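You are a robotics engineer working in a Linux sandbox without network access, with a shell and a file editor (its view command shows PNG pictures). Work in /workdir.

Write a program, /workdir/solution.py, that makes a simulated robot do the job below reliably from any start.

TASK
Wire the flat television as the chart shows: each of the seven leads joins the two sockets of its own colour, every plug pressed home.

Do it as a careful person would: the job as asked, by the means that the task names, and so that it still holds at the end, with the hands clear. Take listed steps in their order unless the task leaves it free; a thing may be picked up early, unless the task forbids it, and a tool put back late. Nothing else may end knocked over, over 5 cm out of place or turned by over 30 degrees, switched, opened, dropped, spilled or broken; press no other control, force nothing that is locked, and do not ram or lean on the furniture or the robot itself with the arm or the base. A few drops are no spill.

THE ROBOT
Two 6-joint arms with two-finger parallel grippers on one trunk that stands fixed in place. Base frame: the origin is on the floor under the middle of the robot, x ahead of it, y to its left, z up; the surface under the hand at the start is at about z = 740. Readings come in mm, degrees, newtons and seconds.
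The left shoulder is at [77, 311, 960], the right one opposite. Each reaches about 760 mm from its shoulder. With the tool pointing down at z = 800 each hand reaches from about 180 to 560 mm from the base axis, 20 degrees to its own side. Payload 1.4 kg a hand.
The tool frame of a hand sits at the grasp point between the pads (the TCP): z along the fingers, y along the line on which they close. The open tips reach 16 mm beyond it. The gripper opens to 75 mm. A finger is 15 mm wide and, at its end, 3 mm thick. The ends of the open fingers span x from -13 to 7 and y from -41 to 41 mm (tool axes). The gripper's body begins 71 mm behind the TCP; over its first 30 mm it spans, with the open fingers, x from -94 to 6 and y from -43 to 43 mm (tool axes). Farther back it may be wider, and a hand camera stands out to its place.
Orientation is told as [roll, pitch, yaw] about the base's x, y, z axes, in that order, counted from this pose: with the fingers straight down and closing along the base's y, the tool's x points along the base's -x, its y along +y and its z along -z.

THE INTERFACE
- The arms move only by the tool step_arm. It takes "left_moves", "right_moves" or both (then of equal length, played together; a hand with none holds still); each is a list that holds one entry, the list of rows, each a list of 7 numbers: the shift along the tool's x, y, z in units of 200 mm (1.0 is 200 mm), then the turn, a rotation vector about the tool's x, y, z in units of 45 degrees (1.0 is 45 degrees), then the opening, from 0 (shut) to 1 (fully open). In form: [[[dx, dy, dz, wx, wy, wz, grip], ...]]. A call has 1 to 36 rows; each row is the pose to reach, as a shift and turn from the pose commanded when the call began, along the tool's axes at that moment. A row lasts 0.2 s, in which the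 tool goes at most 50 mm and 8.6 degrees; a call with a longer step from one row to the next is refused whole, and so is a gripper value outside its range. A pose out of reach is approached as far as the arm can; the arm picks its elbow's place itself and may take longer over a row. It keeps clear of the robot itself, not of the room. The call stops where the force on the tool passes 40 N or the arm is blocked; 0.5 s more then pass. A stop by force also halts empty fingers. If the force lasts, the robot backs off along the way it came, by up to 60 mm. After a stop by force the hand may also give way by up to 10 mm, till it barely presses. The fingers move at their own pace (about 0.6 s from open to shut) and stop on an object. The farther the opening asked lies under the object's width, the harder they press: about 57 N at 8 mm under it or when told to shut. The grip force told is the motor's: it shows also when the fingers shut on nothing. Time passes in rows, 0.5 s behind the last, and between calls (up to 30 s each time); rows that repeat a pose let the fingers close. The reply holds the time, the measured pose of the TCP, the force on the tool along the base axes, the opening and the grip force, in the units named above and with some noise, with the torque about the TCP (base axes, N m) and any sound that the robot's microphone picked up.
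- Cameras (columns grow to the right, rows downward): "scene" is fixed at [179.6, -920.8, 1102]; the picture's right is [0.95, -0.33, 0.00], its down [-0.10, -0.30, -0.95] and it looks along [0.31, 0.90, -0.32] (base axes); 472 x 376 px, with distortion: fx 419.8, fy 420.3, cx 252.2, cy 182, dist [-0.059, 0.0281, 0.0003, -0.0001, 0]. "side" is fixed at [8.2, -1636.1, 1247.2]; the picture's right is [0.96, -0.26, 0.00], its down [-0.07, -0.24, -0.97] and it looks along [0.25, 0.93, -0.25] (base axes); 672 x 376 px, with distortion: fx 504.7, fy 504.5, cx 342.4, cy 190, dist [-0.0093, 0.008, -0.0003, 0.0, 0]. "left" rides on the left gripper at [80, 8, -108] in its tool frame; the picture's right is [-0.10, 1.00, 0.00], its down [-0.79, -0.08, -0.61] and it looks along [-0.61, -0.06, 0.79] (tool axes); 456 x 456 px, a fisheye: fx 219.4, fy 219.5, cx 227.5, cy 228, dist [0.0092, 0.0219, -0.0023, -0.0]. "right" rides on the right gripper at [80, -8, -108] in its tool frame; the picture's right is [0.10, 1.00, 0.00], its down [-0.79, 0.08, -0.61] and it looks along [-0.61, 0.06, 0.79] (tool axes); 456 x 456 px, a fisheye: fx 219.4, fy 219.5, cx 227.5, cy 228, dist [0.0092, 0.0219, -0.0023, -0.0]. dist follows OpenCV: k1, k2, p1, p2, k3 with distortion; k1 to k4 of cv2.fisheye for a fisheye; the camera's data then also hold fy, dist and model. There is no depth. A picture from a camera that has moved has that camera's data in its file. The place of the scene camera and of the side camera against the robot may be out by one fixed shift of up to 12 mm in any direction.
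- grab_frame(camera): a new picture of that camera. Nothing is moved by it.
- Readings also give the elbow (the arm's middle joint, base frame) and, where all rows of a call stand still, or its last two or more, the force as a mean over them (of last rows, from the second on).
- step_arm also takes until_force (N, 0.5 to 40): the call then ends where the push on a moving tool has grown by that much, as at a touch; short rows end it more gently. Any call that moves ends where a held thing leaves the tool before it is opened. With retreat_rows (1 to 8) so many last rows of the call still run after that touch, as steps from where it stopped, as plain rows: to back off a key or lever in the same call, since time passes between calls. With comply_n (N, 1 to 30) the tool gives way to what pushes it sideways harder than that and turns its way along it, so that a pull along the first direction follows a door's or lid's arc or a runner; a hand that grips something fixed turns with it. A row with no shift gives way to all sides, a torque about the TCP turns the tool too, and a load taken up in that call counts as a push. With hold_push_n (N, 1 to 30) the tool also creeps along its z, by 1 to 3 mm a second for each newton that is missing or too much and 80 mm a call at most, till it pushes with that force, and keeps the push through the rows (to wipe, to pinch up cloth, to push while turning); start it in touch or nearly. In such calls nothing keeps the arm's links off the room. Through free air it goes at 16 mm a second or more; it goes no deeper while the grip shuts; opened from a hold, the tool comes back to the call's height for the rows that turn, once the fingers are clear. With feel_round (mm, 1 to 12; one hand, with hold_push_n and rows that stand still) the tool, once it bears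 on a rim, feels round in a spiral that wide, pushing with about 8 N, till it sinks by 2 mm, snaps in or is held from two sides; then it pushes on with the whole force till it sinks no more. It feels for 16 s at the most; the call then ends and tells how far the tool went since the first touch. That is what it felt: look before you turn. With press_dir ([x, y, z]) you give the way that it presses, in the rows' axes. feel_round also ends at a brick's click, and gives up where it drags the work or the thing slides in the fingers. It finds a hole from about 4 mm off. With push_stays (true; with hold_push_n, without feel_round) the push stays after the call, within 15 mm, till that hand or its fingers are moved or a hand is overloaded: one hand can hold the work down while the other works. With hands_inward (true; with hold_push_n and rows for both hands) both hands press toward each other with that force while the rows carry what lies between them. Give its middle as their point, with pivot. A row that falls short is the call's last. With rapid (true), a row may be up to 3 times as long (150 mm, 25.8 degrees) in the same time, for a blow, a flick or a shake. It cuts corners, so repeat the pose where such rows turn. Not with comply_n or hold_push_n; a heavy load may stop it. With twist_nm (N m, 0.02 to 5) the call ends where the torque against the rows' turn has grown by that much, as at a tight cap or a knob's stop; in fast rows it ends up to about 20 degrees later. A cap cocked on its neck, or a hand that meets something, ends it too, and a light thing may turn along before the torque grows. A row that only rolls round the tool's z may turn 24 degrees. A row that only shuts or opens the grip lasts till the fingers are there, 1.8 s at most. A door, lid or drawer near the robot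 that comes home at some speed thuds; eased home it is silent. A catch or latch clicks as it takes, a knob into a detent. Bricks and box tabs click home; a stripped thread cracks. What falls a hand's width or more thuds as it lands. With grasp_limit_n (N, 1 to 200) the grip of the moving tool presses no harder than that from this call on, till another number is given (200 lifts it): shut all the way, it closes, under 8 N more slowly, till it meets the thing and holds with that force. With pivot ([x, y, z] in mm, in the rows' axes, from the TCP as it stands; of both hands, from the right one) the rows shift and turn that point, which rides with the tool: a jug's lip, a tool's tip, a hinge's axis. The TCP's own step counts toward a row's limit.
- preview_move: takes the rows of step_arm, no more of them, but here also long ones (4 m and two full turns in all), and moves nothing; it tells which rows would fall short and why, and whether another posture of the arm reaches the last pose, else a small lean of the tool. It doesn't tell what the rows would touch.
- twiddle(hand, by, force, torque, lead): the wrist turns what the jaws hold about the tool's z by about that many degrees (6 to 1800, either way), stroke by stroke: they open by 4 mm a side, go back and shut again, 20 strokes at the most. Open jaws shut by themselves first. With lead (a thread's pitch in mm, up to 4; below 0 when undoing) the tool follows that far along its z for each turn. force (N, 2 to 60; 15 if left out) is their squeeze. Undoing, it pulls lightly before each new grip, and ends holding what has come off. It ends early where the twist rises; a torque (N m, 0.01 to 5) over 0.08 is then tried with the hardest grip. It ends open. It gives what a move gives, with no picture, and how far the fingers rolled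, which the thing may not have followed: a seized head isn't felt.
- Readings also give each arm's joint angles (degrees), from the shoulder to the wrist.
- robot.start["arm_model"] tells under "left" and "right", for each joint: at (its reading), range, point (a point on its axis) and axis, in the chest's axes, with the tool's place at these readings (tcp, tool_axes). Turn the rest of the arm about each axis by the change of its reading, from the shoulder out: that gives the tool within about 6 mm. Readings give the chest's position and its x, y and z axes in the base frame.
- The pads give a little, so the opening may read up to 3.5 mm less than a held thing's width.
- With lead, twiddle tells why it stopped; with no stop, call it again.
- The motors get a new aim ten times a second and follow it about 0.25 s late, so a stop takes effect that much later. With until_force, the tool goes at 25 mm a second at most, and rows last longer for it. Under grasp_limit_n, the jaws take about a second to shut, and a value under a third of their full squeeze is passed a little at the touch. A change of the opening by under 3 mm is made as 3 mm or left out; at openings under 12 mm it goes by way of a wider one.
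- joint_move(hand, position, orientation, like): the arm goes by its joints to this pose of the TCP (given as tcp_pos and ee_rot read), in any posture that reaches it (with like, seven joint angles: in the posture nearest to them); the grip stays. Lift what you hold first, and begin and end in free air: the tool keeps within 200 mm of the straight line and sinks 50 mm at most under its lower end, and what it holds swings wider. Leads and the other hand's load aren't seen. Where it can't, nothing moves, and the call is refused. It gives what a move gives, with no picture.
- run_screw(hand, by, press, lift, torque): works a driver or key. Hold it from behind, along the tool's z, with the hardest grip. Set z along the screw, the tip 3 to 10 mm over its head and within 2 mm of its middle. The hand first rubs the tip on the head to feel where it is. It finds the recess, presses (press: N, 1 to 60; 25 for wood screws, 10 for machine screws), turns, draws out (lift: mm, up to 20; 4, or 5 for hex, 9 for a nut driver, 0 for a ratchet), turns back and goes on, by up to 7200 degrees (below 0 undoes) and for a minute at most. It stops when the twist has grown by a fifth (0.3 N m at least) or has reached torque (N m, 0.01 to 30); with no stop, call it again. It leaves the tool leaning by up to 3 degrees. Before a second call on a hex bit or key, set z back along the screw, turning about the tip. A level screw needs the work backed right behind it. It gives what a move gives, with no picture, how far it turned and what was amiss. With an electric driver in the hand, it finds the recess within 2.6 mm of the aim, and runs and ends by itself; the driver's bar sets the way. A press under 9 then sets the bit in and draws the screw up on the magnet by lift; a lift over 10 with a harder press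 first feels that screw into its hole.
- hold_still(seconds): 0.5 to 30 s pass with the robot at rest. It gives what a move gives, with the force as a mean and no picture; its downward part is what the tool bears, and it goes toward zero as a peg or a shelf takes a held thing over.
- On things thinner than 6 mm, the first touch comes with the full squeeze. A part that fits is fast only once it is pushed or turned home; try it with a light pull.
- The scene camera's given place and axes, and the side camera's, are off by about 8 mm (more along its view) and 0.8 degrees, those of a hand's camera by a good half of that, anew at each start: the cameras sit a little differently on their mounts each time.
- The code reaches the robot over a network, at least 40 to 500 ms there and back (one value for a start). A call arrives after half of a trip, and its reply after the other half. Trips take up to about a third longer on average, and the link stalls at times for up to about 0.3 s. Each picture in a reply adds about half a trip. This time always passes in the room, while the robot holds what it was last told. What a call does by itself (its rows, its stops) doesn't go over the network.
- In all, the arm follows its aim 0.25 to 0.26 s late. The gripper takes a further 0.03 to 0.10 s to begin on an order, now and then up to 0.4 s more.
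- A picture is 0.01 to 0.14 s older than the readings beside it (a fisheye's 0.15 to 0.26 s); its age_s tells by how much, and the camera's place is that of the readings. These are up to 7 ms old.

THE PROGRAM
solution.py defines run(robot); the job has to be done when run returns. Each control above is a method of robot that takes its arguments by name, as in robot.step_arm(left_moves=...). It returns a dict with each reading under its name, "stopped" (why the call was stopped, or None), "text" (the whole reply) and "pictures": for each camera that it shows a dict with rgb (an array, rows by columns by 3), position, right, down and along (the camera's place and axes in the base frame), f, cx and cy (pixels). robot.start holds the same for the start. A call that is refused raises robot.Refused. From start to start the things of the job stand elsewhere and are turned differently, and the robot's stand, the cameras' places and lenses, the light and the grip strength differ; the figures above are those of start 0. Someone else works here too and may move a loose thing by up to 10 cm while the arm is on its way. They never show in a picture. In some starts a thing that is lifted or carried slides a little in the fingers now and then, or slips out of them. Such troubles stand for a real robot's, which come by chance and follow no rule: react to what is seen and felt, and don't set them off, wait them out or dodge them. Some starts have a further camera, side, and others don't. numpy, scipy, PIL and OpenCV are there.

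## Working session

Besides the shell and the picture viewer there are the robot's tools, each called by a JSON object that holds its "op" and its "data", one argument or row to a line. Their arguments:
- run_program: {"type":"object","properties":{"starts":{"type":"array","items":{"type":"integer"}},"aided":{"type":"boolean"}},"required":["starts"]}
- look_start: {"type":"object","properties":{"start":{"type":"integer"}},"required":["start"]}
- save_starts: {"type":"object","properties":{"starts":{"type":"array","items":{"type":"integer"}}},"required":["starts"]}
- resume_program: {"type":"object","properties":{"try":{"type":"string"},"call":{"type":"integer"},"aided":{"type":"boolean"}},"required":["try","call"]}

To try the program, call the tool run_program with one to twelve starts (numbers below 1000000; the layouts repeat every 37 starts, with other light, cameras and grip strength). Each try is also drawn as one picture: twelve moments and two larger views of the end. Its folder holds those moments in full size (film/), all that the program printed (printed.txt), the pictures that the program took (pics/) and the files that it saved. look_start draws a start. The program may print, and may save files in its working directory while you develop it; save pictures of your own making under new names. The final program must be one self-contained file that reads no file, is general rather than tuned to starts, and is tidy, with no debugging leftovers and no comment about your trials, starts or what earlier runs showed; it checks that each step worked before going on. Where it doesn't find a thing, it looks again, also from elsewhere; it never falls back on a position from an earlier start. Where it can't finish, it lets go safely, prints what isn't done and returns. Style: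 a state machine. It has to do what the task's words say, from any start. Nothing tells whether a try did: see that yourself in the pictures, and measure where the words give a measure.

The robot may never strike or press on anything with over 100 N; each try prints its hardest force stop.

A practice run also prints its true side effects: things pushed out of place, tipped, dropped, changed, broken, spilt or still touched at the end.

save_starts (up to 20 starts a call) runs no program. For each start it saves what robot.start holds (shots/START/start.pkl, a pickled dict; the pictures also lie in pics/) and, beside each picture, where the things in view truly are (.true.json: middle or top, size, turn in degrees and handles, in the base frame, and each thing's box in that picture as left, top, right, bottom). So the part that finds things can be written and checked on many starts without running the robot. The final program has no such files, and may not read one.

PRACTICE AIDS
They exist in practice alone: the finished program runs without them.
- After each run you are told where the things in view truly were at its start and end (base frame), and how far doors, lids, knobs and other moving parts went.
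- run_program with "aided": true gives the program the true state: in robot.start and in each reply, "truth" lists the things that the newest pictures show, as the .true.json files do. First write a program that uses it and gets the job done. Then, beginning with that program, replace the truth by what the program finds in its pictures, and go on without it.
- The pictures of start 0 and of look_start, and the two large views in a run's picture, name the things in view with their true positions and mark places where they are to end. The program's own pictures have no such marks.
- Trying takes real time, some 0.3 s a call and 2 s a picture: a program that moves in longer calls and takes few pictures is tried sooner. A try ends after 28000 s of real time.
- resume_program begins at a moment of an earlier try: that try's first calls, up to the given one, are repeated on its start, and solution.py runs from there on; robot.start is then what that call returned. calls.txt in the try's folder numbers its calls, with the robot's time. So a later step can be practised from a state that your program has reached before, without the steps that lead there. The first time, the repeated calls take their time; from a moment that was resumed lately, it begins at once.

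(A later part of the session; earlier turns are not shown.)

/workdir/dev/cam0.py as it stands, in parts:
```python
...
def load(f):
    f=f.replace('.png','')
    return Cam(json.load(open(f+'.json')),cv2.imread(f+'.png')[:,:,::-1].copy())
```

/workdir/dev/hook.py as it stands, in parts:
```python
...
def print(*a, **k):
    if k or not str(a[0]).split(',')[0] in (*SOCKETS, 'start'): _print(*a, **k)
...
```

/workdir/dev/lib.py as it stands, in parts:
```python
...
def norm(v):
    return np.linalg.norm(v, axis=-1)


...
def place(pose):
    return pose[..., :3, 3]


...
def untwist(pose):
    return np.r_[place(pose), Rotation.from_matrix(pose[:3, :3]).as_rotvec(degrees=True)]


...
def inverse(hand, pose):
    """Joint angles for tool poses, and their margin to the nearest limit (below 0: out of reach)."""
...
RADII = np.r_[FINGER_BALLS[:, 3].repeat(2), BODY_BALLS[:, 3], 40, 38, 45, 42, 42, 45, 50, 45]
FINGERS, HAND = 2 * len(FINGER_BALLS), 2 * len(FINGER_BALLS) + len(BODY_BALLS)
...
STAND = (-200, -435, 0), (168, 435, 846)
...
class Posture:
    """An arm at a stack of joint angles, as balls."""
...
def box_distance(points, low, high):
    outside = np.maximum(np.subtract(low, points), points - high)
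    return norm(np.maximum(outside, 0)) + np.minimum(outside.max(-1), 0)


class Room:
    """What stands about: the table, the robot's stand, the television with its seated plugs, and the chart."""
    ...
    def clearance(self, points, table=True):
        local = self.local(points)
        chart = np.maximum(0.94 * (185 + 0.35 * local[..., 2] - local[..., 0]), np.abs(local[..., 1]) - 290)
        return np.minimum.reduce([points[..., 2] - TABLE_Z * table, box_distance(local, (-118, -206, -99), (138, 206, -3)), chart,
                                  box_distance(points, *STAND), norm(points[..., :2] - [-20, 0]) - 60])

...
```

```bash
cd /workdir && sed -n 1,110p src/b_see.py; sed -n 486,661p src/b_see.py | grep -v '^$' | sed -n '1,118p'; cat dev/hook.py | head -120; cat dev/x5.py
```

```text
# ---------------------------------------------------------------- pictures

HUES = {"red": 2, "orange": 23, "brown": 23, "yellow": 47, "green": 135, "blue": 221}
HUE_WIDTH = {"red": 7, "orange": 7, "brown": 8, "yellow": 8, "green": 24, "blue": 14}
CUES = (*HUES, "white", "dark", "finger", "none")
GRAINS = 12
TABLE_TINT = np.array([0.93, 1.0, 0.975])

# The outline of a finger as its camera sees it: x, distance from the pad's face, z.
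FINGER = np.array([(-40.6, 1.85, -23.7), (-20.6, 0.4, -1.7), (-6.6, 0.2, 14.3), (5.9, -0.1, 14.3), (5.9, 2.7, 14.3),
                   (5.9, 5.2, 1.3), (5.9, 6.5, -7.7), (5.9, 11.3, -21.7), (5.9, 17.9, -36.7), (6, 27, -58)])
FINGER_TIP = np.vstack([FINGER[:8], [(5.9, 0, -23.7), (-6.6, 2.7, 14.3), (-40.6, 8, -23.7)]])
RANDOM = np.random.default_rng(0)


def sample(image, uv, channel=None):
    """Bilinear values of an image (rows, columns, channels) at pixel places."""
    u = np.clip(uv[..., 0], 0, image.shape[1] - 1.001)
    v = np.clip(uv[..., 1], 0, image.shape[0] - 1.001)
    i, j = v.astype(int), u.astype(int)
    a, b = v - i, u - j
    if channel is None:
        a, b, channel = a[..., None], b[..., None], slice(None)
    return ((image[i, j, channel] * (1 - b) + image[i, j + 1, channel] * b) * (1 - a)
            + (image[i + 1, j, channel] * (1 - b) + image[i + 1, j + 1, channel] * b) * a)


def ramp(x, low, high):
    return np.clip((x - low) / (high - low), 0, 1)


def colour_cues(rgb):
    """For each cue, how well each pixel of a white-balanced image has that colour (0 to 1)."""
    hue, saturation, value = cv2.split(cv2.cvtColor(rgb.astype(np.float32), cv2.COLOR_RGB2HSV))
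    strength = saturation * value / (value + 0.08)
    maps = []
    for name, centre in HUES.items():
        off = ((hue - centre + 180) % 360 - 180) / (HUE_WIDTH[name] + 1.0 / (strength + 0.05))
        maps.append(np.exp(-0.5 * off ** 2) * ramp(strength, *((0.12, 0.32) if name == "brown" else (0.14, 0.45))))
    grey, dark = ramp(strength, 0.3, 0.12), ramp(value, 0.8, 0.2)
    return np.dstack([*maps, grey * ramp(value, 0.3, 1.5), dark, dark * ramp(strength, 0.45, 0.2), 0 * value])


class View:
    """A hand camera's picture, with the tool's pose and the camera's place on the tool."""

    def __init__(self, picture, tool, mount, gap, balance):
        self.rgb = cv2.GaussianBlur(picture["rgb"].astype(np.float32) / balance.astype(np.float32), (0, 0), 0.6)
        self.focal = np.array([picture["f"], picture["fy"]])
        self.centre = np.array([picture["cx"], picture["cy"]])
        self.lens = np.r_[np.asarray(picture["dist"])[::-1], 1]
        self.tool, self.gap, self.pose = tool, gap, tool @ mount
        self.eye = place(self.pose)

    def project(self, points):
        local = (points - self.eye) @ self.pose[:3, :3]
        radius = norm(local[..., :2])
        angle = np.minimum(np.arctan2(radius, local[..., 2]), 1.6)
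        scale = angle * np.polyval(self.lens, angle ** 2) / np.maximum(radius, 1e-9)
        return local[..., :2] * scale[..., None] * self.focal + self.centre

    def ray(self, uv):
        flat = (np.asarray(uv, float) - self.centre) / self.focal
        angle = norm(flat)
        for _ in range(6):
            angle = norm(flat) / np.polyval(self.lens, angle ** 2)
        local = np.concatenate([unit(flat) * np.sin(angle)[..., None], np.cos(angle)[..., None]], -1)
        return local @ self.pose[:3, :3].T

    @cached_property
    def cues(self):
        return colour_cues(self.rgb)

    @cached_property
    def grain(self):
        """For each of the GRAINS, how well edges run that way at each pixel (-1 to 1), however faint they are."""
        image = np.log(self.rgb + 0.15)
        slope = cv2.Sobel(image, cv2.CV_32F, 0, 1, scale=1 / 8) - 1j * cv2.Sobel(image, cv2.CV_32F, 1, 0, scale=1 / 8)
        doubled = np.square(slope).sum(-1) / (np.square(np.abs(slope)).sum(-1) + 0.012 ** 2)
        maps = (doubled[..., None] * np.exp(-2j * np.pi * np.arange(GRAINS) / GRAINS)).real.astype(np.float32)
        return cv2.GaussianBlur(maps, (0, 0), 0.9)

    @cached_property
    def free(self):
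        """The pixels that the hand itself does not cover."""
        mask = np.zeros(self.rgb.shape[:2], np.uint8)
        cv2.circle(mask, tuple(int(c) for c in self.centre), min(mask.shape) // 2 - 5, 1, -1)
        body = [(7, y, -56) for y in range(-64, 65, 8)] + [(7, 64, -150), (7, -64, -150)]
        for outline in (*(finger_outline(self.gap, side, root=True) for side in (1, -1)), np.array(body, float)):
            cv2.fillPoly(mask, [np.round(self.project(put(self.tool, outline)) * 16).astype(np.int32)], 0, shift=4)
        return mask.astype(np.float32)[..., None]

    def sees(self, uv):
        return sample(self.free, uv, 0) > 0.5

    def find_edges(self, uv, normal, cue, reach):
        """Along each normal, the offset to the likeliest edge and the trust in it."""
        steps = np.arange(-reach - 1, reach + 1.01, 0.5)
        line = uv[:, None] + steps[:, None] * normal[:, None]
        along = normal[:, None, ::-1] * [0.7, -0.7]
        profile = (sample(self.rgb, line + along) + sample(self.rgb, line - along)) / 2
        slope = norm(profile[:, 2:] - profile[:, :-2])
        left, mid, right = slope[:, :-2], slope[:, 1:-1], slope[:, 2:]
        offset = steps[2:-2] + 0.25 * np.clip((right - left) / np.maximum(2 * mid - left - right, 1e-6), -1, 1)
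        contrast = mid / (norm(profile[:, 2:-2]) + 0.4)
        trust = ((mid >= left) & (mid > right)) * contrast ** 2 / (contrast ** 2 + 0.04 ** 2)
        inner, outer = (sample(self.cues, line[:, 2:-2] + d * normal[:, None], cue[:, None]) for d in (-1.6, 1.6))
        trust *= np.where(cue[:, None] == CUES.index("none"), 0.5, np.clip(0.25 + 1.5 * (inner - outer), 0.02, 1))
        best = np.argmax(trust * np.sqrt(contrast) * np.exp(-(offset / reach) ** 2), 1)
        rows = np.arange(len(uv))
                best = score.max(), frame(rot, view.eye + (distance + depth) * view.ray(middle + slides[score.argmax()]))
        return best[1]
def receded(view, plug, sign=1):
    """Blur makes a plug look smaller, and so farther off: where it seems to be, or with sign -1, where it then is."""
    way = place(plug) - view.eye
    return frame(plug[:3, :3], view.eye + way / (1 - sign * norm(way) / 4700))
def find_plug(view, colour, prior, spread):
    """A plug's pose near a prior (spread: along and about the plug's axes), and how well it fits (0 to 1)."""
    model, spread = PLUGS[colour], np.array(spread, float)
    pose = prior = receded(view, prior)
    scan = PlugScan(view, colour) if spread[:3].max() > 3 else None
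    if scan:
        pose = scan.search(prior, spread)
    patch, guesses = PlugPatch(view, colour, pose), [pose]
    pose = pose @ turn(Z, roll_between(pose, prior))
    depths = (-8, 0, 8) if spread[:3].max() > 8 else (-4, 0, 4)
    for roll in np.arange(-90, 90, 18.0):
        for depth in depths if abs(roll) < 2.5 * spread[5] else ():
            start = shift(depth * unit(place(pose) - view.eye)) @ pose @ turn(Z, roll)
            guess, _ = view.fit(model.outline, start, prior @ turn(Z, roll), np.minimum(spread, 12), (4, 3, 2, 1.5))
            if all(norm(untwist(inv(other) @ guess) / np.repeat([1.5, 5], 3)) > 1 for other in guesses):
                guesses.append(guess)
    for keep, steps in ((4, 1), (2, 3), (1, 3), (1, 4)):
        ranked = []
        for guess in guesses:
            for _ in range(steps):
                guess, mismatch = patch.improve(guess, prior, spread)
            ranked.append((mismatch, guess))
        guesses = [guess for _, guess in sorted(ranked, key=lambda entry: entry[0])[:keep]]
    found = view.fit(model.outline, guesses[0], guesses[0], np.full(6, 0.05), (1.5,))[1]
    return receded(view, guesses[0], -1), (found + scan.rate(guesses[0])[0]) / 2 if scan else found
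def axis_plane(view, plug):
    """The normal of the plane in which a picture shows a plug's axis to lie."""
    return unit(np.cross(place(plug) - view.eye, plug[:3, 2]))
def is_plugged(view, colour, socket):
    """Whether a picture shows a plug home in this socket, where it covers the dark slot."""
    seated = socket @ shift(SEAT_HEIGHT * Z) @ DOWN
    lines = np.array([[(x, y, 0) for y in (-3.5, 0, 3.5)] for x in (0, -6.5, 6.5)])
    uv = view.project(put(socket, lines[:, None] + np.array([*product((-1.5, 0, 1.5), (-1.5, 0, 1.5), [0])])[:, None]))
    slot, *rims = sample(view.rgb, uv).max(-1).mean(-1)
    covered = view.sees(uv).all() and (slot > 0.62 * np.minimum(*rims)).all()
    return covered and find_plug(view, colour, seated, (1, 1, 1, 2, 2, 2))[1] > 0.3
def fit_offsets(sightings, tv):
    """Each arm's joint offsets and the television's pose, from (hand, joints, television in the tool's frame)."""
    def residuals(x):
        errors = [untwist(inv(tv_guess(*x[:3]) @ inv(seen)) @ forward(hand, q + x[3:].reshape(2, 6)[HANDS.index(hand)]))
                  for hand, q, seen in sightings]
        return np.r_[(errors / np.repeat([1.5, 0.4], 3)).ravel(), x[3:] / np.tile([2, 0.8, 0.8, 2.5, 2, 2], 2)]
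    x = least_squares(residuals, np.r_[place(tv)[:2], heading(tv[:3, 0]), np.zeros(12)], loss="soft_l1").x
    return dict(zip(HANDS, x[3:].reshape(2, 6))), tv_guess(*x[:3])
# ---------------------------------------------------------------- leads lying about
LEAD_LENGTH = {"brown": 221, "orange": 242, "blue": 243, "white": 245, "green": 243, "red": 256, "yellow": 256}
TRACE_STEP = 7.0
def level(angle):
    """Level unit vectors with these headings."""
    angle = np.radians(angle)
    return np.stack([np.cos(angle), np.sin(angle), np.zeros_like(angle)], -1)
def colour_at(view, colour, points):
    uv = view.project(points)
    return sample(view.cues, uv, CUES.index(colour)) * view.sees(uv)
def plug_likeness(view, colour, points):
    """How much a plug of this colour seems to lie at each point."""
    ring = level(np.arange(0, 360, 30.0))
    core, edge, around = (points[..., None, :] + radius * ring for radius in (4, 11, 24))
    likeness = np.sort(colour_at(view, colour, core), -1)[..., 2:].mean(-1)
    likeness -= np.sort(colour_at(view, colour, around), -1)[..., 9]
    if colour in ("orange", "brown"):
        chroma = np.ptp(sample(view.rgb, view.project(np.concatenate([core, edge], -2))), axis=-1).max(-1)
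        chroma /= np.median(sample(view.rgb, view.project(around))[..., 1], -1) + 0.05
        likeness *= ramp(chroma, *((0.5, 0.7) if colour == "orange" else (0.7, 0.5)))
    return ramp(likeness, 0, 0.2 if colour == "white" else 0.6)
def cable_likeness(view, colour, points, across):
    """How much a cable of this colour seems to run through each point."""
    if colour == "brown":
        # So thin, brown shows little hue; but no other cable is both warmer and less red than the ground.
        uv = view.project(points + np.multiply.outer([0, 6, -6], across))
        on, *beside = np.log(sample(view.rgb, uv) + 0.05)
        red, green, blue = np.moveaxis(on - beside, -1, 0)
        ridge = np.minimum((red - blue) / 0.1, (0.25 * (red - blue) - red) / 0.1) * ramp(red - green - 1.2 * (green - blue), 0.2, 0.05)
        return np.tanh(np.maximum(ridge, 0)).mean(0) ** 2 * view.sees(uv[0])
    offsets = (0, 5, -5, 11, -11) if colour == "white" else (0, 5, -5)
    on, *beside = colour_at(view, colour, points + np.multiply.outer(offsets, across))
    return np.tanh(np.maximum(on - np.sort(beside, 0)[len(beside) // 2], 0) / (0.1 if colour == "white" else 0.3))
def flat_ground(points):
    return points * [1, 1, 0] + TABLE_Z * Z
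def trace_cable(view, colour, plug, whole, ground):
    """The likeliest course of a cable that leaves this plug, whole or a stretch, and its score (0 to 1)."""
    angle = np.arange(0, 360, 4.0)
    paths, score = np.tile(plug - 5 * Z, (len(angle), 1, 1)), np.zeros(len(angle))
    steps = round((LEAD_LENGTH[colour] - 5 if whole else 90) / TRACE_STEP)
    for step in range(steps):
        bends = np.array([-16, -7, 0, 7, 16]) if step > 1 else np.zeros(1)
        angle, score = (angle[:, None] + bends).ravel(), (score[:, None] - (bends / 35) ** 2).ravel()
        paths = np.repeat(paths, len(bends), 0)
        head = ground(paths[:, -1] + TRACE_STEP * level(angle)) + 4 * Z
        paths = np.concatenate([paths, head[:, None]], 1)
        if 1 < step < steps - 2:
            score += cable_likeness(view, colour, head, level(angle + 90))
            order = np.argsort(-score)
            _, first = np.unique(np.round(np.c_[head[:, :2] / 1.2, angle / 8])[order], axis=0, return_index=True)
            keep = order[np.sort(first)[:250]]
            paths, angle, score = paths[keep], angle[keep], score[keep]
    score = score / (steps - 4)
    if whole:
        ends = paths[:, -1, None] + 5 * Z + level(angle)[:, None] * [[-7], [0], [7]]
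        score *= 0.7 + 0.3 * plug_likeness(view, colour, ends).max(1)
    return paths[np.argmax(score)], score.max()
def find_lead(view, colour, allowed, ground=flat_ground, whole=True, decoys=()):
    """A lying lead's course from a plug on, and its score.
    allowed(points) tells where it may lie, and ground(points) sets points down on what lies under them.
    It starts within an arm's reach, and not at one of the decoys, which proved to be something else.
    """
    grid = np.stack(np.meshgrid(np.arange(130, 800, 3.0), np.arange(-700, 740, 3.0), 0, indexing="ij"), -1)
    grid = ground(grid[:, :, 0]) + 9 * Z
    smooth = ndimage.uniform_filter(colour_at(view, colour, grid), 3)
    spots = grid[(smooth > ndimage.uniform_filter(smooth, 13) + 0.06) & allowed(grid)]
    likeness = plug_likeness(view, colour, spots) * (np.hypot(spots[:, 0] - 60, np.abs(spots[:, 1]) - 300) < 590)
    for decoy in decoys:


# ---- development hooks
import pickle, time, traceback
np.set_printoptions(precision=1, suppress=True, linewidth=200)
LOGF = open('log.txt', 'w'); LOOKS = []; J = [None]; NCALL = [0]; CAP = [99999]; WALL = Counter()
def log(*a):
    t = J[0].arms.reading['time_s'] if J[0] else 0
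    print(f'{t:6.1f} #{NCALL[0]}', *a, file=LOGF, flush=True)
class Proxy:
    def __init__(s, r): s.r = r; s.start = r.start; s.Refused = r.Refused; s.truth = r.start.get('truth')
    def __getattr__(s, n):
        def f(**k):
            if NCALL[0] >= CAP[0]: raise KeyError('cap')
            t0 = time.time(); rep = getattr(s.r, n)(**k); NCALL[0] += 1; WALL[n] += time.time() - t0; WALL['n' + n] += 1
            if rep.get('truth'): s.truth = rep['truth']
            odd = [l for l in rep['text'].split('\n') if l and not l.startswith(('time_s', 'left_', 'right_', 'chest', 'stops so far', 'left joints allow', 'right joints allow', 'head pan'))]
            if odd and n != 'grab_frame': log('   TEXT', n, odd)
            return rep
        return f
_look = Arms.look
def look(s, h):
    v = _look(s, h); p = dict(s.picture); p['rgb'] = None
    v.rec = dict(n=NCALL[0], h=h, pic=p, tool=v.tool, mount=s.mount[h], gap=v.gap, bal=s.balance[h], fits=[], truth=s.robot.truth, state=STATE[0], colour=J[0].colour, tv=J[0].room.tv)
    LOOKS.append(v.rec); return v
Arms.look = look
_fp = find_plug
def find_plug(view, colour, prior, spread):
    pose, f = _fp(view, colour, prior, spread); view.rec['fits'].append(('plug', colour, prior, np.array(spread), pose, f))
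    T = [np.array(t['centre']) for t in view.rec['truth'] or [] if t['name'] == colour + ' plug']
    c = put(pose, [(0, 0, 3.5)])[0]
    log('   plug', view.rec['h'][0], f'{f:.2f}', 'in tool', place(inv(view.tool) @ pose), round(Hold(inv(view.tool) @ pose).tilt), round(roll_between(turn(Y, Hold(inv(view.tool) @ pose).tilt), inv(view.tool) @ pose)), 'd', untwist(inv(prior) @ pose), 'err', min((c - t for t in T), key=norm) if T else '')
    return pose, f
_fl = find_lead
def find_lead(view, colour, *a, **k):
    p, sc = _fl(view, colour, *a, **k); view.rec['fits'].append(('lead', colour, p, sc))
    if sc > .3: log('   lead', colour, round(sc, 2), p[0], p[-1])
    return p, sc
_ft = find_tv
def find_tv(view, *a):
    p, f = _ft(view, *a); view.rec['fits'].append(('tv', p, f)); log('   tv', round(f, 2), untwist(p)); return p, f
_op = optimise
def optimise(cost, centre, *a):
    t = time.process_time(); x, c = _op(cost, centre, *a)
    if c > .3: log('   opt', len(x), round(c, 2), x if len(x) < 7 else '', round(time.process_time() - t, 1))
    return x, c
STATE = ['']
def wrap(cls, name, after=None, state=False):
    f = getattr(cls, name)
    def g(s, *a, **k):
        if state: STATE[0] = name; log(name.upper(), s.colour, s.hand, round(s.wanted.tilt) if s.wanted and name[:4] == 'take' else '', s.berth.name if s.berth and name != 'recover' else '', {h: (round(v.tilt), round(v.front), 'wn'[not v.wide]) for h, v in s.holds.items()})
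        try: r = f(s, *a, **k)
        except Setback as e:
            if state: log('SETBACK', e)
            raise
        if after: after(s, r, *a)
        return r
    g.__name__ = name; setattr(cls, name, g)
for n in ('survey', 'fetch', 'take_hanging', 'take_over', 'seat', 'release', 'unplug', 'lay_down', 'recover', 'finish', 'inspect'):
    if hasattr(Job, n): wrap(Job, n, state=True)
def true_plug(j, near):
    T = [t for t in j.arms.robot.truth or [] if t['name'] == j.colour + ' plug']
    return min(T, key=lambda t: norm(np.array(t['centre']) - near)) if T else None
def _sight(s, r):
    b = s.berth
    LOOKS[-1]['fits'].append(('tv', s.seen_tv, 1)); LOOKS[-1]['berth'] = (b.hand, b.colour, b.index, b.yaw, b.hold.tilt)
    pl = s.arms.tool(b.hand) @ s.holds[b.hand].plug
    p = inv(b.mouth(s.seen_tv)) @ pl @ inv(inv(b.mouth(s.seen_tv)) @ frame(b.seated(s.seen_tv)[:3, :3]))
    t = true_plug(s, place(pl))
    log('  tip', r[0], 'h %.1f' % (r[0][2] - r[0][0] * r[1][2] / r[1][0]), 'rot', untwist(p)[3:], *(('true', b.mouth(s.seen_tv)[:3, :3].T @ (t['centre'] + 13.5 * pl[:3, 2] - place(b.mouth(s.seen_tv))), t['yaw'], t['tilt']) if t else ()))
wrap(Job, 'sight', _sight)
wrap(Job, 'press', lambda s, r: log(' PRESS', r))
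wrap(Job, 'enter', lambda s, r, aim, leans: log(' ENTER', aim, leans, put(inv(s.berth.mouth(s.seen_tv)) @ s.arms.tool(s.berth.hand) @ s.holds[s.berth.hand].plug, [PLUG_TIP * Z])[0], bool(r)))
wrap(Arms, 'grip', lambda s, r, h, o: log('  grip', h, o, 'gap', s.gap(h), 'z', place(s.tool(h))))
wrap(Arms, 'push', lambda s, r, h, *st: log('  push', st[-1][2], 'F', np.array(s.reading[h + '_force'])))
wrap(Job, 'plan_offer', lambda s, r, *a: log('  offer %.2f' % r[0], place(r[1]).round(), np.round(attitude_angles(r[1]))))
wrap(Job, 'plan_grip', lambda s, r, *a: log('  gripcost %.2f' % r[0]))
wrap(Job, 'plan_pass', lambda s, r, *a: log('  pass %.2f' % r[0], place(r[1]).round(), np.round(attitude_angles(r[1])), np.round(attitude_angles(r[2]))))
wrap(Job, 'plan_pick', lambda s, r, h, *a: r[0] < 9 and log('  pick', h, '%.2f' % r[0], place(r[1]).round(), round(r[2].tilt), r[2].wide))
wrap(Job, 'plan_lowering', lambda s, r, h, *a: log('  lower', h, place(r).round(), np.round(attitude_angles(r))))
wrap(Job, 'feel', lambda s, r, *a: log(' FEEL', s.depth))
wrap(Job, 'rise', lambda s, r, h: log('  rise lag', norm(put(s.arms.tool(h), [0 * Z, CAMERA]) - put(forward(h, s.arms.aim[h] - s.arms.sag[h]), [0 * Z, CAMERA]))))
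_play = Arms.play
def play(s, rows, *a):
    try: _play(s, rows, *a)
    finally:
        if 'other arm' in s.reading['text']:
            P = {h: Posture(h, np.array(rows[h]) if h in rows else s.aim[h][None], 20) for h in HANDS}
            log('   ARMS dist', P['left'].distance(P['right'].balls, RADII).round())
Arms.play = play
def devrun(robot, main):
    t = time.process_time(); J[0] = Job(Proxy(robot))
    try: main(J[0])
    except Exception as e: print(repr(e)[:150]); log(traceback.format_exc())
    pickle.dump(LOOKS, open('L.pkl', 'wb'))
    print('seated', len(J[0].room.seated), 'cpu', round(time.process_time() - t)); log('WALL', {k: round(v) for k, v in WALL.items()})
_print = print
def print(*a, **k):
    if k or not str(a[0]).split(',')[0] in (*SOCKETS, 'start'): _print(*a, **k)
LAYOUTS = {0: [('blu', 357, 267), ('blu', 600, 248), ('bro', 500, -335), ('bro', 706, -254), ('ora', 306, 286), ('ora', 524, 391), ('red', 470, -473), ('red', 712, -388), ('yel', 410, 295), ('yel', 666, 287)], 1: [('blu', 308, 380), ('blu', 533, 285), ('bro', 353, -213), ('bro', 565, -275), ('ora', 354, 487), ('ora', 595, 489), ('red', 315, -370), ('red', 570, -340), ('yel', 194, 406), ('yel', 450, 393)], 2: [('blu', 271, 285), ('blu', 514, 280), ('bro', 195, -192), ('bro', 387, -302), ('ora', 304, 448), ('ora', 534, 521), ('red', 299, -326), ('red', 546, -392), ('yel', 200, 376), ('yel', 455, 357)], 3: [('blu', 180, 354), ('blu', 423, 362), ('bro', 206, -185), ('bro', 423, -224), ('ora', 198, 542), ('ora', 440, 535), ('red', 380, -278), ('red', 636, -276), ('yel', 210, 389), ('yel', 466, 374)], 4: [('blu', 384, 263), ('blu', 627, 252), ('bro', 384, -377), ('bro', 604, -354), ('ora', 297, 327), ('ora', 518, 424), ('red', 472, -375), ('red', 728, -390), ('yel', 380, 311), ('yel', 637,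 297)], 5: [('blu', 202, 419), ('blu', 440, 364), ('bro', 307, -204), ('bro', 524, -246), ('ora', 201, 559), ('ora', 439, 517), ('red', 192, -275), ('red', 446, -244), ('yel', 306, 376), ('yel', 560, 370)], 6: [('blu', 231, 300), ('blu', 474, 318), ('bro', 389, -269), ('bro', 572, -145), ('ora', 201, 378), ('ora', 425, 468), ('red', 300, -302), ('red', 536, -399), ('yel', 298, 335), ('yel', 551, 376)], 7: [('blu', 256, 404), ('blu', 497, 367), ('bro', 309, -254), ('bro', 528, -283), ('ora', 401, 548), ('ora', 641, 518), ('red', 241, -363), ('red', 496, -333), ('yel', 227, 456), ('yel', 480, 414)], 8: [('blu', 275, 352), ('blu', 518, 356), ('bro', 281, -154), ('bro', 469, -271), ('ora', 391, 533), ('ora', 629, 491), ('red', 339, -317), ('red', 589, -264), ('yel', 342, 315), ('yel', 583, 402)], 9: [('blu', 332, 345), ('blu', 573, 311), ('bro', 526, -340), ('bro', 712, -221), ('ora', 329, 491), ('ora', 570, 465), ('red', 372, -355), ('red', 627, -383), ('yel', 337, 389), ('yel', 592, 359)], 10: [('blu', 414, 292), ('blu', 657, 276), ('bro', 296, -233), ('bro', 509, -287), ('ora', 480, 440), ('ora', 719, 406), ('red', 377, -330), ('red', 629, -283), ('yel', 281, 304), ('yel', 535, 335)], 11: [('blu', 393, 267), ('blu', 636, 271), ('bro', 461, -334), ('bro', 674, -274), ('ora', 448, 325), ('ora', 688, 292), ('red', 429, -430), ('red', 663, -326), ('yel', 293, 312), ('yel', 536, 234)], 12: [('blu', 435, 329), ('blu', 653, 427), ('bro', 429, -265), ('bro', 650, -257), ('ora', 281, 400), ('ora', 521, 427), ('red', 340, -361), ('red', 596, -367), ('yel', 409, 400), ('yel', 653, 322)], 13: [('blu', 302, 396), ('blu', 544, 368), ('bro', 296, -231), ('bro', 514, -193), ('ora', 398, 607), ('ora', 609, 489), ('red', 444, -226), ('red', 671, -343), ('yel', 422, 421), ('yel', 678, 420)],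 14: [('blu', 285, 349), ('blu', 528, 340), ('bro', 266, -243), ('bro', 486, -221), ('ora', 405, 438), ('ora', 645, 438), ('red', 405, -327), ('red', 657, -370), ('yel', 396, 358), ('yel', 541, 525)], 15: [('blu', 458, 318), ('blu', 697, 270), ('bro', 383, -230), ('bro', 581, -322), ('ora', 405, 431), ('ora', 644, 464), ('red', 405, -310), ('red', 659, -339), ('yel', 524, 370), ('yel', 766, 285)], 16: [('blu', 190, 387), ('blu', 433, 401), ('bro', 243, -229), ('bro', 462, -203), ('ora', 219, 618), ('ora', 443, 526), ('red', 382, -272), ('red', 637, -289), ('yel', 367, 428), ('yel', 604, 527)], 17: [('blu', 404, 246), ('blu', 647, 239), ('bro', 306, -314), ('bro', 520, -370), ('ora', 305, 344), ('ora', 544, 315), ('red', 396, -350), ('red', 644, -411), ('yel', 424, 295), ('yel', 658, 193)], 18: [('blu', 368, 380), ('blu', 611, 364), ('bro', 281, -149), ('bro', 493, -158), ('ora', 193, 547), ('ora', 434, 533), ('red', 327, -268), ('red', 572, -340), ('yel', 204, 389), ('yel', 447, 472)], 19: [('blu', 339, 286), ('blu', 581, 314), ('bro', 448, -288), ('bro', 668, -269), ('ora', 324, 432), ('ora', 559, 488), ('red', 320, -308), ('red', 576, -287), ('yel', 338, 341), ('yel', 576, 436)]}
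def layout(robot):
    mine = {(t['name'][:3], int(t['centre'][0]), int(t['centre'][1])) for t in robot.start.get('truth') or []}
    return max(LAYOUTS, key=lambda k: len(mine & set(LAYOUTS[k])))
_fh = find_hands
def find_hands(views, skew, slack):
    s, f = _fh(views, skew, slack); log('   hands %.2f' % f, 'skew', skew, '->', s, 'giver in tool', put(inv(views[0].tool), [place(views[1].tool) + s])[0])
    views[0].rec['hands'] = (s, f); return s, f
_po = plan_order
def plan_order(room):
    p = _po(room); log(p, J[0].arms.offset); return p
def run(robot):
    CAP[0] = 1600
    devrun(robot, lambda j: j.run())
```

```bash
cd /workdir && ls runs | tail -15; cat lg.sh; cat dev/ed.py; cat > dev/t_far.py <<'EOF'
import pickle, glob, numpy as np
np.set_printoptions(precision=0, suppress=True)
import sys
for d in sorted(glob.glob('/workdir/runs/032*')):
    try: L = pickle.load(open(d+'/L.pkl','rb'))
    except Exception as e: continue
    for r in L:
        for f in r['fits']:
            if f[0]=='lead' and f[3]>0.45:
                eye=(r['tool']@r['mount'])[:3,3]
                ds=[np.linalg.norm(f[2][i]-eye) for i in (0,-1)]
                if ds[0]>520: print(d[-6:], r['n'], r['state'], f[1], round(f[3],2), f[2][0], f[2][-1], np.array(ds), round(eye[2]-740))
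EOF
python dev/t_far.py
```

```text
030_start6
030_start8
031_start14
031_start3
032_start0
032_start1
032_start10
032_start13
032_start18
032_start2
032_start4
032_start5
032_start6
032_start7
033_start1
#!/bin/bash
# lg.sh run_start from to
f=runs/${1/_/_start}/log.txt
python3 - "$f" ${2:-33} ${3:-99999} ${W:-170} <<'PY'
import sys,re
f,a,b,w=sys.argv[1],*map(int,sys.argv[2:])
for l in open(f):
    m=re.match(r'\s*[\d.]+ #(\d+) (.*)',l)
    if not m or not a<=int(m[1])<=b: continue
    s=m[2]
    s=re.sub(r"'stops so far[^']*'(, )?",'',s)
    if re.search(r'TEXT \w+ \[\]',s): continue
    s=re.sub(r' +',' ',s).replace('[ ','[').replace(' ]',']').replace(' in tool','').replace('; the commanded pose is now the measured one','')
    print(('#'+m[1]+' '+s.strip())[:w])
PY
def sub(f,a,b):
    f='/workdir/src/'+f if '/' not in f else f
    s=open(f).read(); assert s.count(a)==1,(f,a[:60],s.count(a)); open(f,'w').write(s.replace(a,b))
def between(f,a,b,new):
    f='/workdir/src/'+f if '/' not in f else f
    s=open(f).read(); assert s.count(a)==1,(f,a[:60],s.count(a)); i=s.index(a); j=s.index(b,i) if b else len(s); open(f,'w').write(s[:i]+new+s[j:])
start0 28 survey yellow 0.68 [647. 291. 744.] [397. 301. 744.] [536. 387.] 359
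start1 29 survey white 0.97 [595. 378. 744.] [743. 565. 744.] [ 826. 1042.] 363
start1 195 fetch white 0.97 [593. 380. 744.] [718. 582. 744.] [730. 946.] 312
start1 207 fetch white 0.98 [613. 411. 744.] [733. 616. 744.] [764. 982.] 313
start1 219 fetch white 0.98 [628. 438. 744.] [750. 642. 744.] [ 792. 1012.] 318
tart18 355 fetch white 0.68 [ 643. -257.  744.] [ 795. -440.  744.] [ 857. 1078.] 322
tart18 369 fetch white 0.66 [ 611. -223.  744.] [ 759. -409.  744.] [ 808. 1029.] 316
tart18 1195 fetch white 0.49 [ 479. -249.  744.] [448. -51. 744.] [607. 475.] 333
tart18 1213 fetch white 0.72 [ 640. -238.  744.] [ 815. -398.  744.] [660. 869.] 342
tart18 1234 fetch white 0.46 [ 478. -255.  744.] [447. -56. 744.] [589. 458.] 324
start5 28 survey white 0.84 [ 628. -215.  744.] [ 786. -391.  744.] [ 858. 1075.] 359
```

```bash
cd /workdir && W=120 ./lg.sh 032_5 92 165 | grep -v "opt \|gripcost\|push \|plug [lr]" | sed 's/ err.*$//' | cut -c1-110; echo; W=120 ./lg.sh 032_5 730 790 | grep -v "opt \|gripcost\|push \|plug [lr]" | sed 's/ err.*$//' | cut -c1-110
```

```text
#106 grip left 0 gap 12.2 z [337.3 -75.1 936.3]
#107 SEAT green left ('right', ('green', 1), 90, False) {'right': (57, 2, 'n'), 'left': (52, 4, 'n')}
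#110 tip [16. -14.3 63.4] h 69.0 rot [-13.3 10.8 3.5]
#112 tip [24.7 -20.2 40.2] h 47.2 rot [-17.7 7.2 1.8]
#114 tip [20.9 -18. 33.7] h 40.0 rot [-16.4 8.4 2.7]
#116 tip [18.2 -20.5 29.7] h 35.3 rot [-16.7 8.8 0.3]
#118 tip [17.3 -20.6 27.4] h 32.9 rot [-16.7 9. 1.2]
#120 tip [16.7 -20.9 27.2] h 32.4 rot [-16.8 8.7 1.8]
#123 tip [15.2 -20.7 27.4] h 32.2 rot [-16.9 8.9 1.3]
#125 tip [15.7 -19.9 25.8] h 30.8 rot [-16.2 9.1 2.8]
#127 tip [14.3 -20.3 26.] h 30.6 rot [-16.3 9.4 1.7]
#129 tip [14.5 -20.1 25.1] h 29.6 rot [-16.3 9.2 1.5]
#131 tip [14.2 -19.7 24.8] h 29.3 rot [-16.1 9.3 1.1]
#134 tip [4.8 0.6 9.6] h 11.6 rot [11.6 15.1 -2.3]
#136 tip [4.9 0.1 9.7] h 11.8 rot [11.1 15.3 -2.1]
#138 tip [5.3 1.1 9.6] h 11.9 rot [11.6 15. -0.5]
#140 tip [5. -0. 9.5] h 11.6 rot [11.2 15.1 -1.8]
#142 tip [4.6 0.1 10.4] h 12.3 rot [11.4 15.3 -0.8]
#145 tip [8.6 -20.9 25.9] h 29.2 rot [-16.2 12.9 1.6]
#147 tip [9.7 -20.6 23.2] h 26.9 rot [-16.3 12.8 0.7]
#149 tip [9.7 -21.4 23.2] h 26.9 rot [-16.2 12.7 1.9]
#151 tip [9.4 -20.8 23.4] h 26.9 rot [-16.5 12.6 1.2]
#153 tip [9.2 -20. 22.4] h 25.9 rot [-16. 13. 1.2]
#156 tip [8.3 -19.9 20.2] h 23.8 rot [-15.6 15.6 0.6]
#158 tip [9.1 -20.3 19.3] h 23.3 rot [-15.8 15.5 1.]
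#160 tip [9.1 -19.3 19.] h 23.1 rot [-15.3 15.7 2.1]
#162 tip [8.6 -19.6 19.5] h 23.3 rot [-15.8 15.5 0.4]
#164 tip [9.4 -18.8 18.8] h 23.0 rot [-15.5 15.5 1.8]

#737 grip left 0 gap 12.2 z [336.7 -114.4 924.7]
#738 SEAT blue left ('right', ('blue', 0), 90, False) {'right': (54, 4, 'n'), 'left': (52, 2, 'n')}
#741 tip [1.7 -10.6 57.6] h 58.4 rot [-13.7 13.1 3.6] true [1.3 -17.4 54.9] 4.0 23
#743 tip [10.2 -11.7 27.7] h 31.7 rot [-14.4 10.7 1.9] true [12.5 -17.8 25.9] 2.0 21
#745 tip [8.9 -10.8 21.2] h 24.7 rot [-14.2 11.1 1.9] true [12.2 -16.5 19.8] 2.0 22
#747 tip [5.7 -9.2 19.4] h 21.8 rot [-15.4 11.6 2.1] true [9.4 -15.5 18.6] 2.0 22
#749 tip [3.6 -9.1 16.9] h 18.4 rot [-13.4 11.6 0.6] true [7.6 -15. 15.9] 2.0 21
#751 tip [2.9 -8.5 15.3] h 16.5 rot [-13.7 12.3 1.5] true [6.8 -14. 14.9] 3.0 22
#754 tip [0.9 -8.5 14.9] h 15.3 rot [-13.2 12.6 1.4] true [5. -14. 14.1] 3.0 22
#756 tip [2. -9.5 12.4] h 13.3 rot [-13.2 12.9 2.7] true [6. -16.1 11.8] 3.0 22
#758 tip [1. -8.9 11.8] h 12.3 rot [-13.7 12.8 0.5] true [4.9 -15.1 11.2] 1.0 22
#760 tip [0.5 -10.3 11.4] h 11.6 rot [-13.8 12.8 1.5] true [4.9 -15.9 11.3] 2.0 22
#762 tip [-0.9 -9.6 11.9] h 11.5 rot [-13.9 12.6 0.6] true [3. -16. 11.] 2.0 22
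#765 tip [-1. 4.8 9.8] h 9.3 rot [12.8 16.3 -1.1] true [3.6 -0.8 8.3] -5.0 26
#767 tip [-0.6 3.6 8.8] h 8.4 rot [12.8 16.7 -1.5] true [3.3 -1.7 7.] -5.0 26
#770 tip [12.3 -22.4 -12.1] h -9.7 rot [-6.3 0.1 -1.6] true [17.7 -30.8 -8.3] -1.0 8
#770 ENTER [-1.5 2.6 0.5] (17.0, -12.0) False
#773 tip [-5.7 -6.8 10.6] h 7.6 rot [-14.6 16.6 2.9] true [-1.5 -12.2 9.1] 5.0 26
#775 tip [-5.3 -7.7 9.1] h 6.4 rot [-12.7 16.3 2.] true [-2. -12.7 7.9] 3.0 25
#777 tip [-5.1 -6.8 8.7] h 6.1 rot [-13.5 16.1 1.7] true [-0.7 -12.1 7.2] 3.0 25
#779 tip [-5.8 -7.5 9.2] h 6.2 rot [-12.5 16.3 1.1] true [-2.1 -12.5 7.9] 3.0 25
#781 tip [-6.1 -7.2 9.7] h 6.5 rot [-13.4 16.5 1.3] true [-2.1 -12.9 8.] 3.0 25
#784 tip [-5.6 -8.1 8.9] h 5.7 rot [-11.7 18.8 1.7] true [-2.8 -13.8 6.6] 3.0 27
#786 tip [-4.2 -6.3 8.3] h 5.9 rot [-12.9 18.9 1.4] true [-0.7 -11.9 6.6] 3.0 27
#788 tip [-3.8 -5.2 8.1] h 5.9 rot [-12. 18.7 2.4] true [-0.6 -10.6 5.7] 4.0 27
```

```bash
cd /workdir && ls runs/032_start5 runs/032_start5/film; sed -n 108,112p runs/032_start5/calls.txt | cut -c1-400; grep "#1[01][0-9] " runs/032_start5/log.txt | cut -c1-220 | head -30
```

```text
runs/032_start5:
L.pkl
calls.txt
film
film.png
log.txt
pics
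printed.txt
solution.py

runs/032_start5/film:
00_0s.png
01_58s.png
02_145s.png
03_255s.png
04_400s.png
05_755s.png
06_933s.png
07_1281s.png
08_1582s.png
09_1950s.png
10_2660s.png
11_2886s.png
108 272.1 s step_arm
109 273.5 s step_arm
110 273.7 s grab_frame
111 276.8 s step_arm
112 277.0 s grab_frame
 255.4 #101    plug l 0.80 in tool [ 2.6  1.7 38.6] 52 84 d [-1.4 -1.3  0.4  0.9  0.2 -0.6] err 
 255.4 #101   gripcost 0.32
 259.1 #103    plug l 0.89 in tool [ 3.3  0.2 24. ] 52 85 d [0.1 0.4 0.2 0.9 0.2 0.2] err 
 262.8 #105    plug l 0.90 in tool [ 3.1 -2.4 12.1] 52 84 d [ 0.1 -0.4  0.1  0.3 -0.2 -0.5] err 
 265.4 #106   grip left 0 gap 12.2 z [337.3 -75.1 936.3]
 265.4 #107    plug l 0.86 in tool [ 2.4 -0.1 12.9] 52 -89 d [-0.1  1.2 -0.   0.3 -1.3  1.3] err 
 265.4 #107 SEAT green left  ('right', ('green', 1), 90, False) {'right': (57, 2, 'n'), 'left': (52, 4, 'n')}
 273.5 #110    plug r 0.86 in tool [ 4.6 -0.3 12.5] 57 90 d [-0.3  0.   0.2 -0.   1.  -0.5] err 
 273.5 #110   tip [ 16.  -14.3  63.4] h 69.0 rot [-13.3  10.8   3.5]
 276.8 #112    plug r 0.86 in tool [ 4.6 -0.2 12.6] 57 90 d [-0.2  0.   0.1 -0.   0.4 -0.1] err 
 276.8 #112   tip [ 24.7 -20.2  40.2] h 47.2 rot [-17.7   7.2   1.8]
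 280.1 #114    plug r 0.83 in tool [ 4.5 -0.2 12.5] 57 89 d [-0.2  0.  -0.2 -0.   0.3 -1. ] err 
 280.1 #114   tip [ 20.9 -18.   33.7] h 40.0 rot [-16.4   8.4   2.7]
 283.3 #116    plug r 0.75 in tool [ 4.6 -0.3 12.6] 57 -90 d [-0.3  0.   0.2  0.   0.1  0.3] err 
 283.3 #116   tip [ 18.2 -20.5  29.7] h 35.3 rot [-16.7   8.8   0.3]
 286.8 #118    plug r 0.75 in tool [ 4.7 -0.2 12.7] 57 -90 d [-0.2  0.   0.1  0.   0.3  0.4] err 
 286.8 #118   tip [ 17.3 -20.6  27.4] h 32.9 rot [-16.7   9.    1.2]
```

```bash
cd /workdir && grep -n " 39[0-9]\.[0-9] s\| 40[0-5]\.[0-9] s" runs/032_start5/calls.txt | head; W=120 ./lg.sh 032_5 165 215 | grep -v "opt \|gripcost\|push \|plug [lr]" | sed 's/ err.*$//' | cut -c1-110 | grep -v " tip " ; python - <<'EOF'
import pickle, numpy as np, sys
sys.path.insert(0,'dev')
from lib import *
np.set_printoptions(precision=0, suppress=True, linewidth=200)
L=pickle.load(open('runs/032_start5/L.pkl','rb'))
for r in L:
    if r['n'] in (110,112,120,134,741,743,765):
        q,m=inverse(r['h'],r['tool']); P=Posture(r['h'],q,12)
        room=Room(); room.tv=r['tv']
        print(r['n'],r['h'],q,place(r['tool']),'stand',(box_distance(P.balls,*STAND)-RADII).min().round(), np.argmin(box_distance(P.balls,*STAND)-RADII),'clear',(room.clearance(P.balls)-RADII)[FINGERS:].min().round(), untwist(r['tv']))
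EOF
```

```text
174:174 390.4 s step_arm
175:175 390.5 s grab_frame
176:176 392.9 s step_arm
177:177 395.3 s step_arm
178:178 396.8 s step_arm
179:179 396.9 s grab_frame
180:180 400.0 s step_arm
181:181 400.2 s grab_frame
182:182 403.5 s step_arm
183:183 403.6 s grab_frame
#176 SETBACK the plug does not go in
#176 RECOVER green left {'right': (57, 2, 'n'), 'left': (52, 4, 'n')}
#176 SEAT green left ('right', ('green', 0), 90, False) {'right': (57, 2, 'n'), 'left': (52, 4, 'n')}
110 right [ 38.  16. 122.   4.  58. -54.] [359.   3. 868.] stand 156.0 27 clear 107.0 [379. 116. 780.   0.   0.   2.]
112 right [ 38.  19. 129. -11.  59. -52.] [363.   9. 843.] stand 144.0 27 clear 75.0 [379. 116. 780.   0.   0.   2.]
120 right [ 37.  21. 129. -10.  59. -53.] [363.  -1. 829.] stand 141.0 25 clear 74.0 [379. 116. 780.   0.   0.   2.]
134 right [ 34.  31. 109.  19.  53. -42.] [355.  -9. 813.] stand 159.0 27 clear 78.0 [379. 116. 780.   0.   0.   2.]
741 right [ 35.  33.  96.  19.  61. -57.] [438.  24. 861.] stand 180.0 40 clear 106.0 [379. 116. 780.   0.   0.   2.]
743 right [ 35.  35. 102.   8.  61. -54.] [440.  29. 830.] stand 177.0 40 clear 69.0 [379. 116. 780.   0.   0.   2.]
765 right [ 32.  52.  71.  44.  54. -46.] [436.  18. 812.] stand 151.0 40 clear 65.0 [379. 116. 780.   0.   0.   2.]
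```

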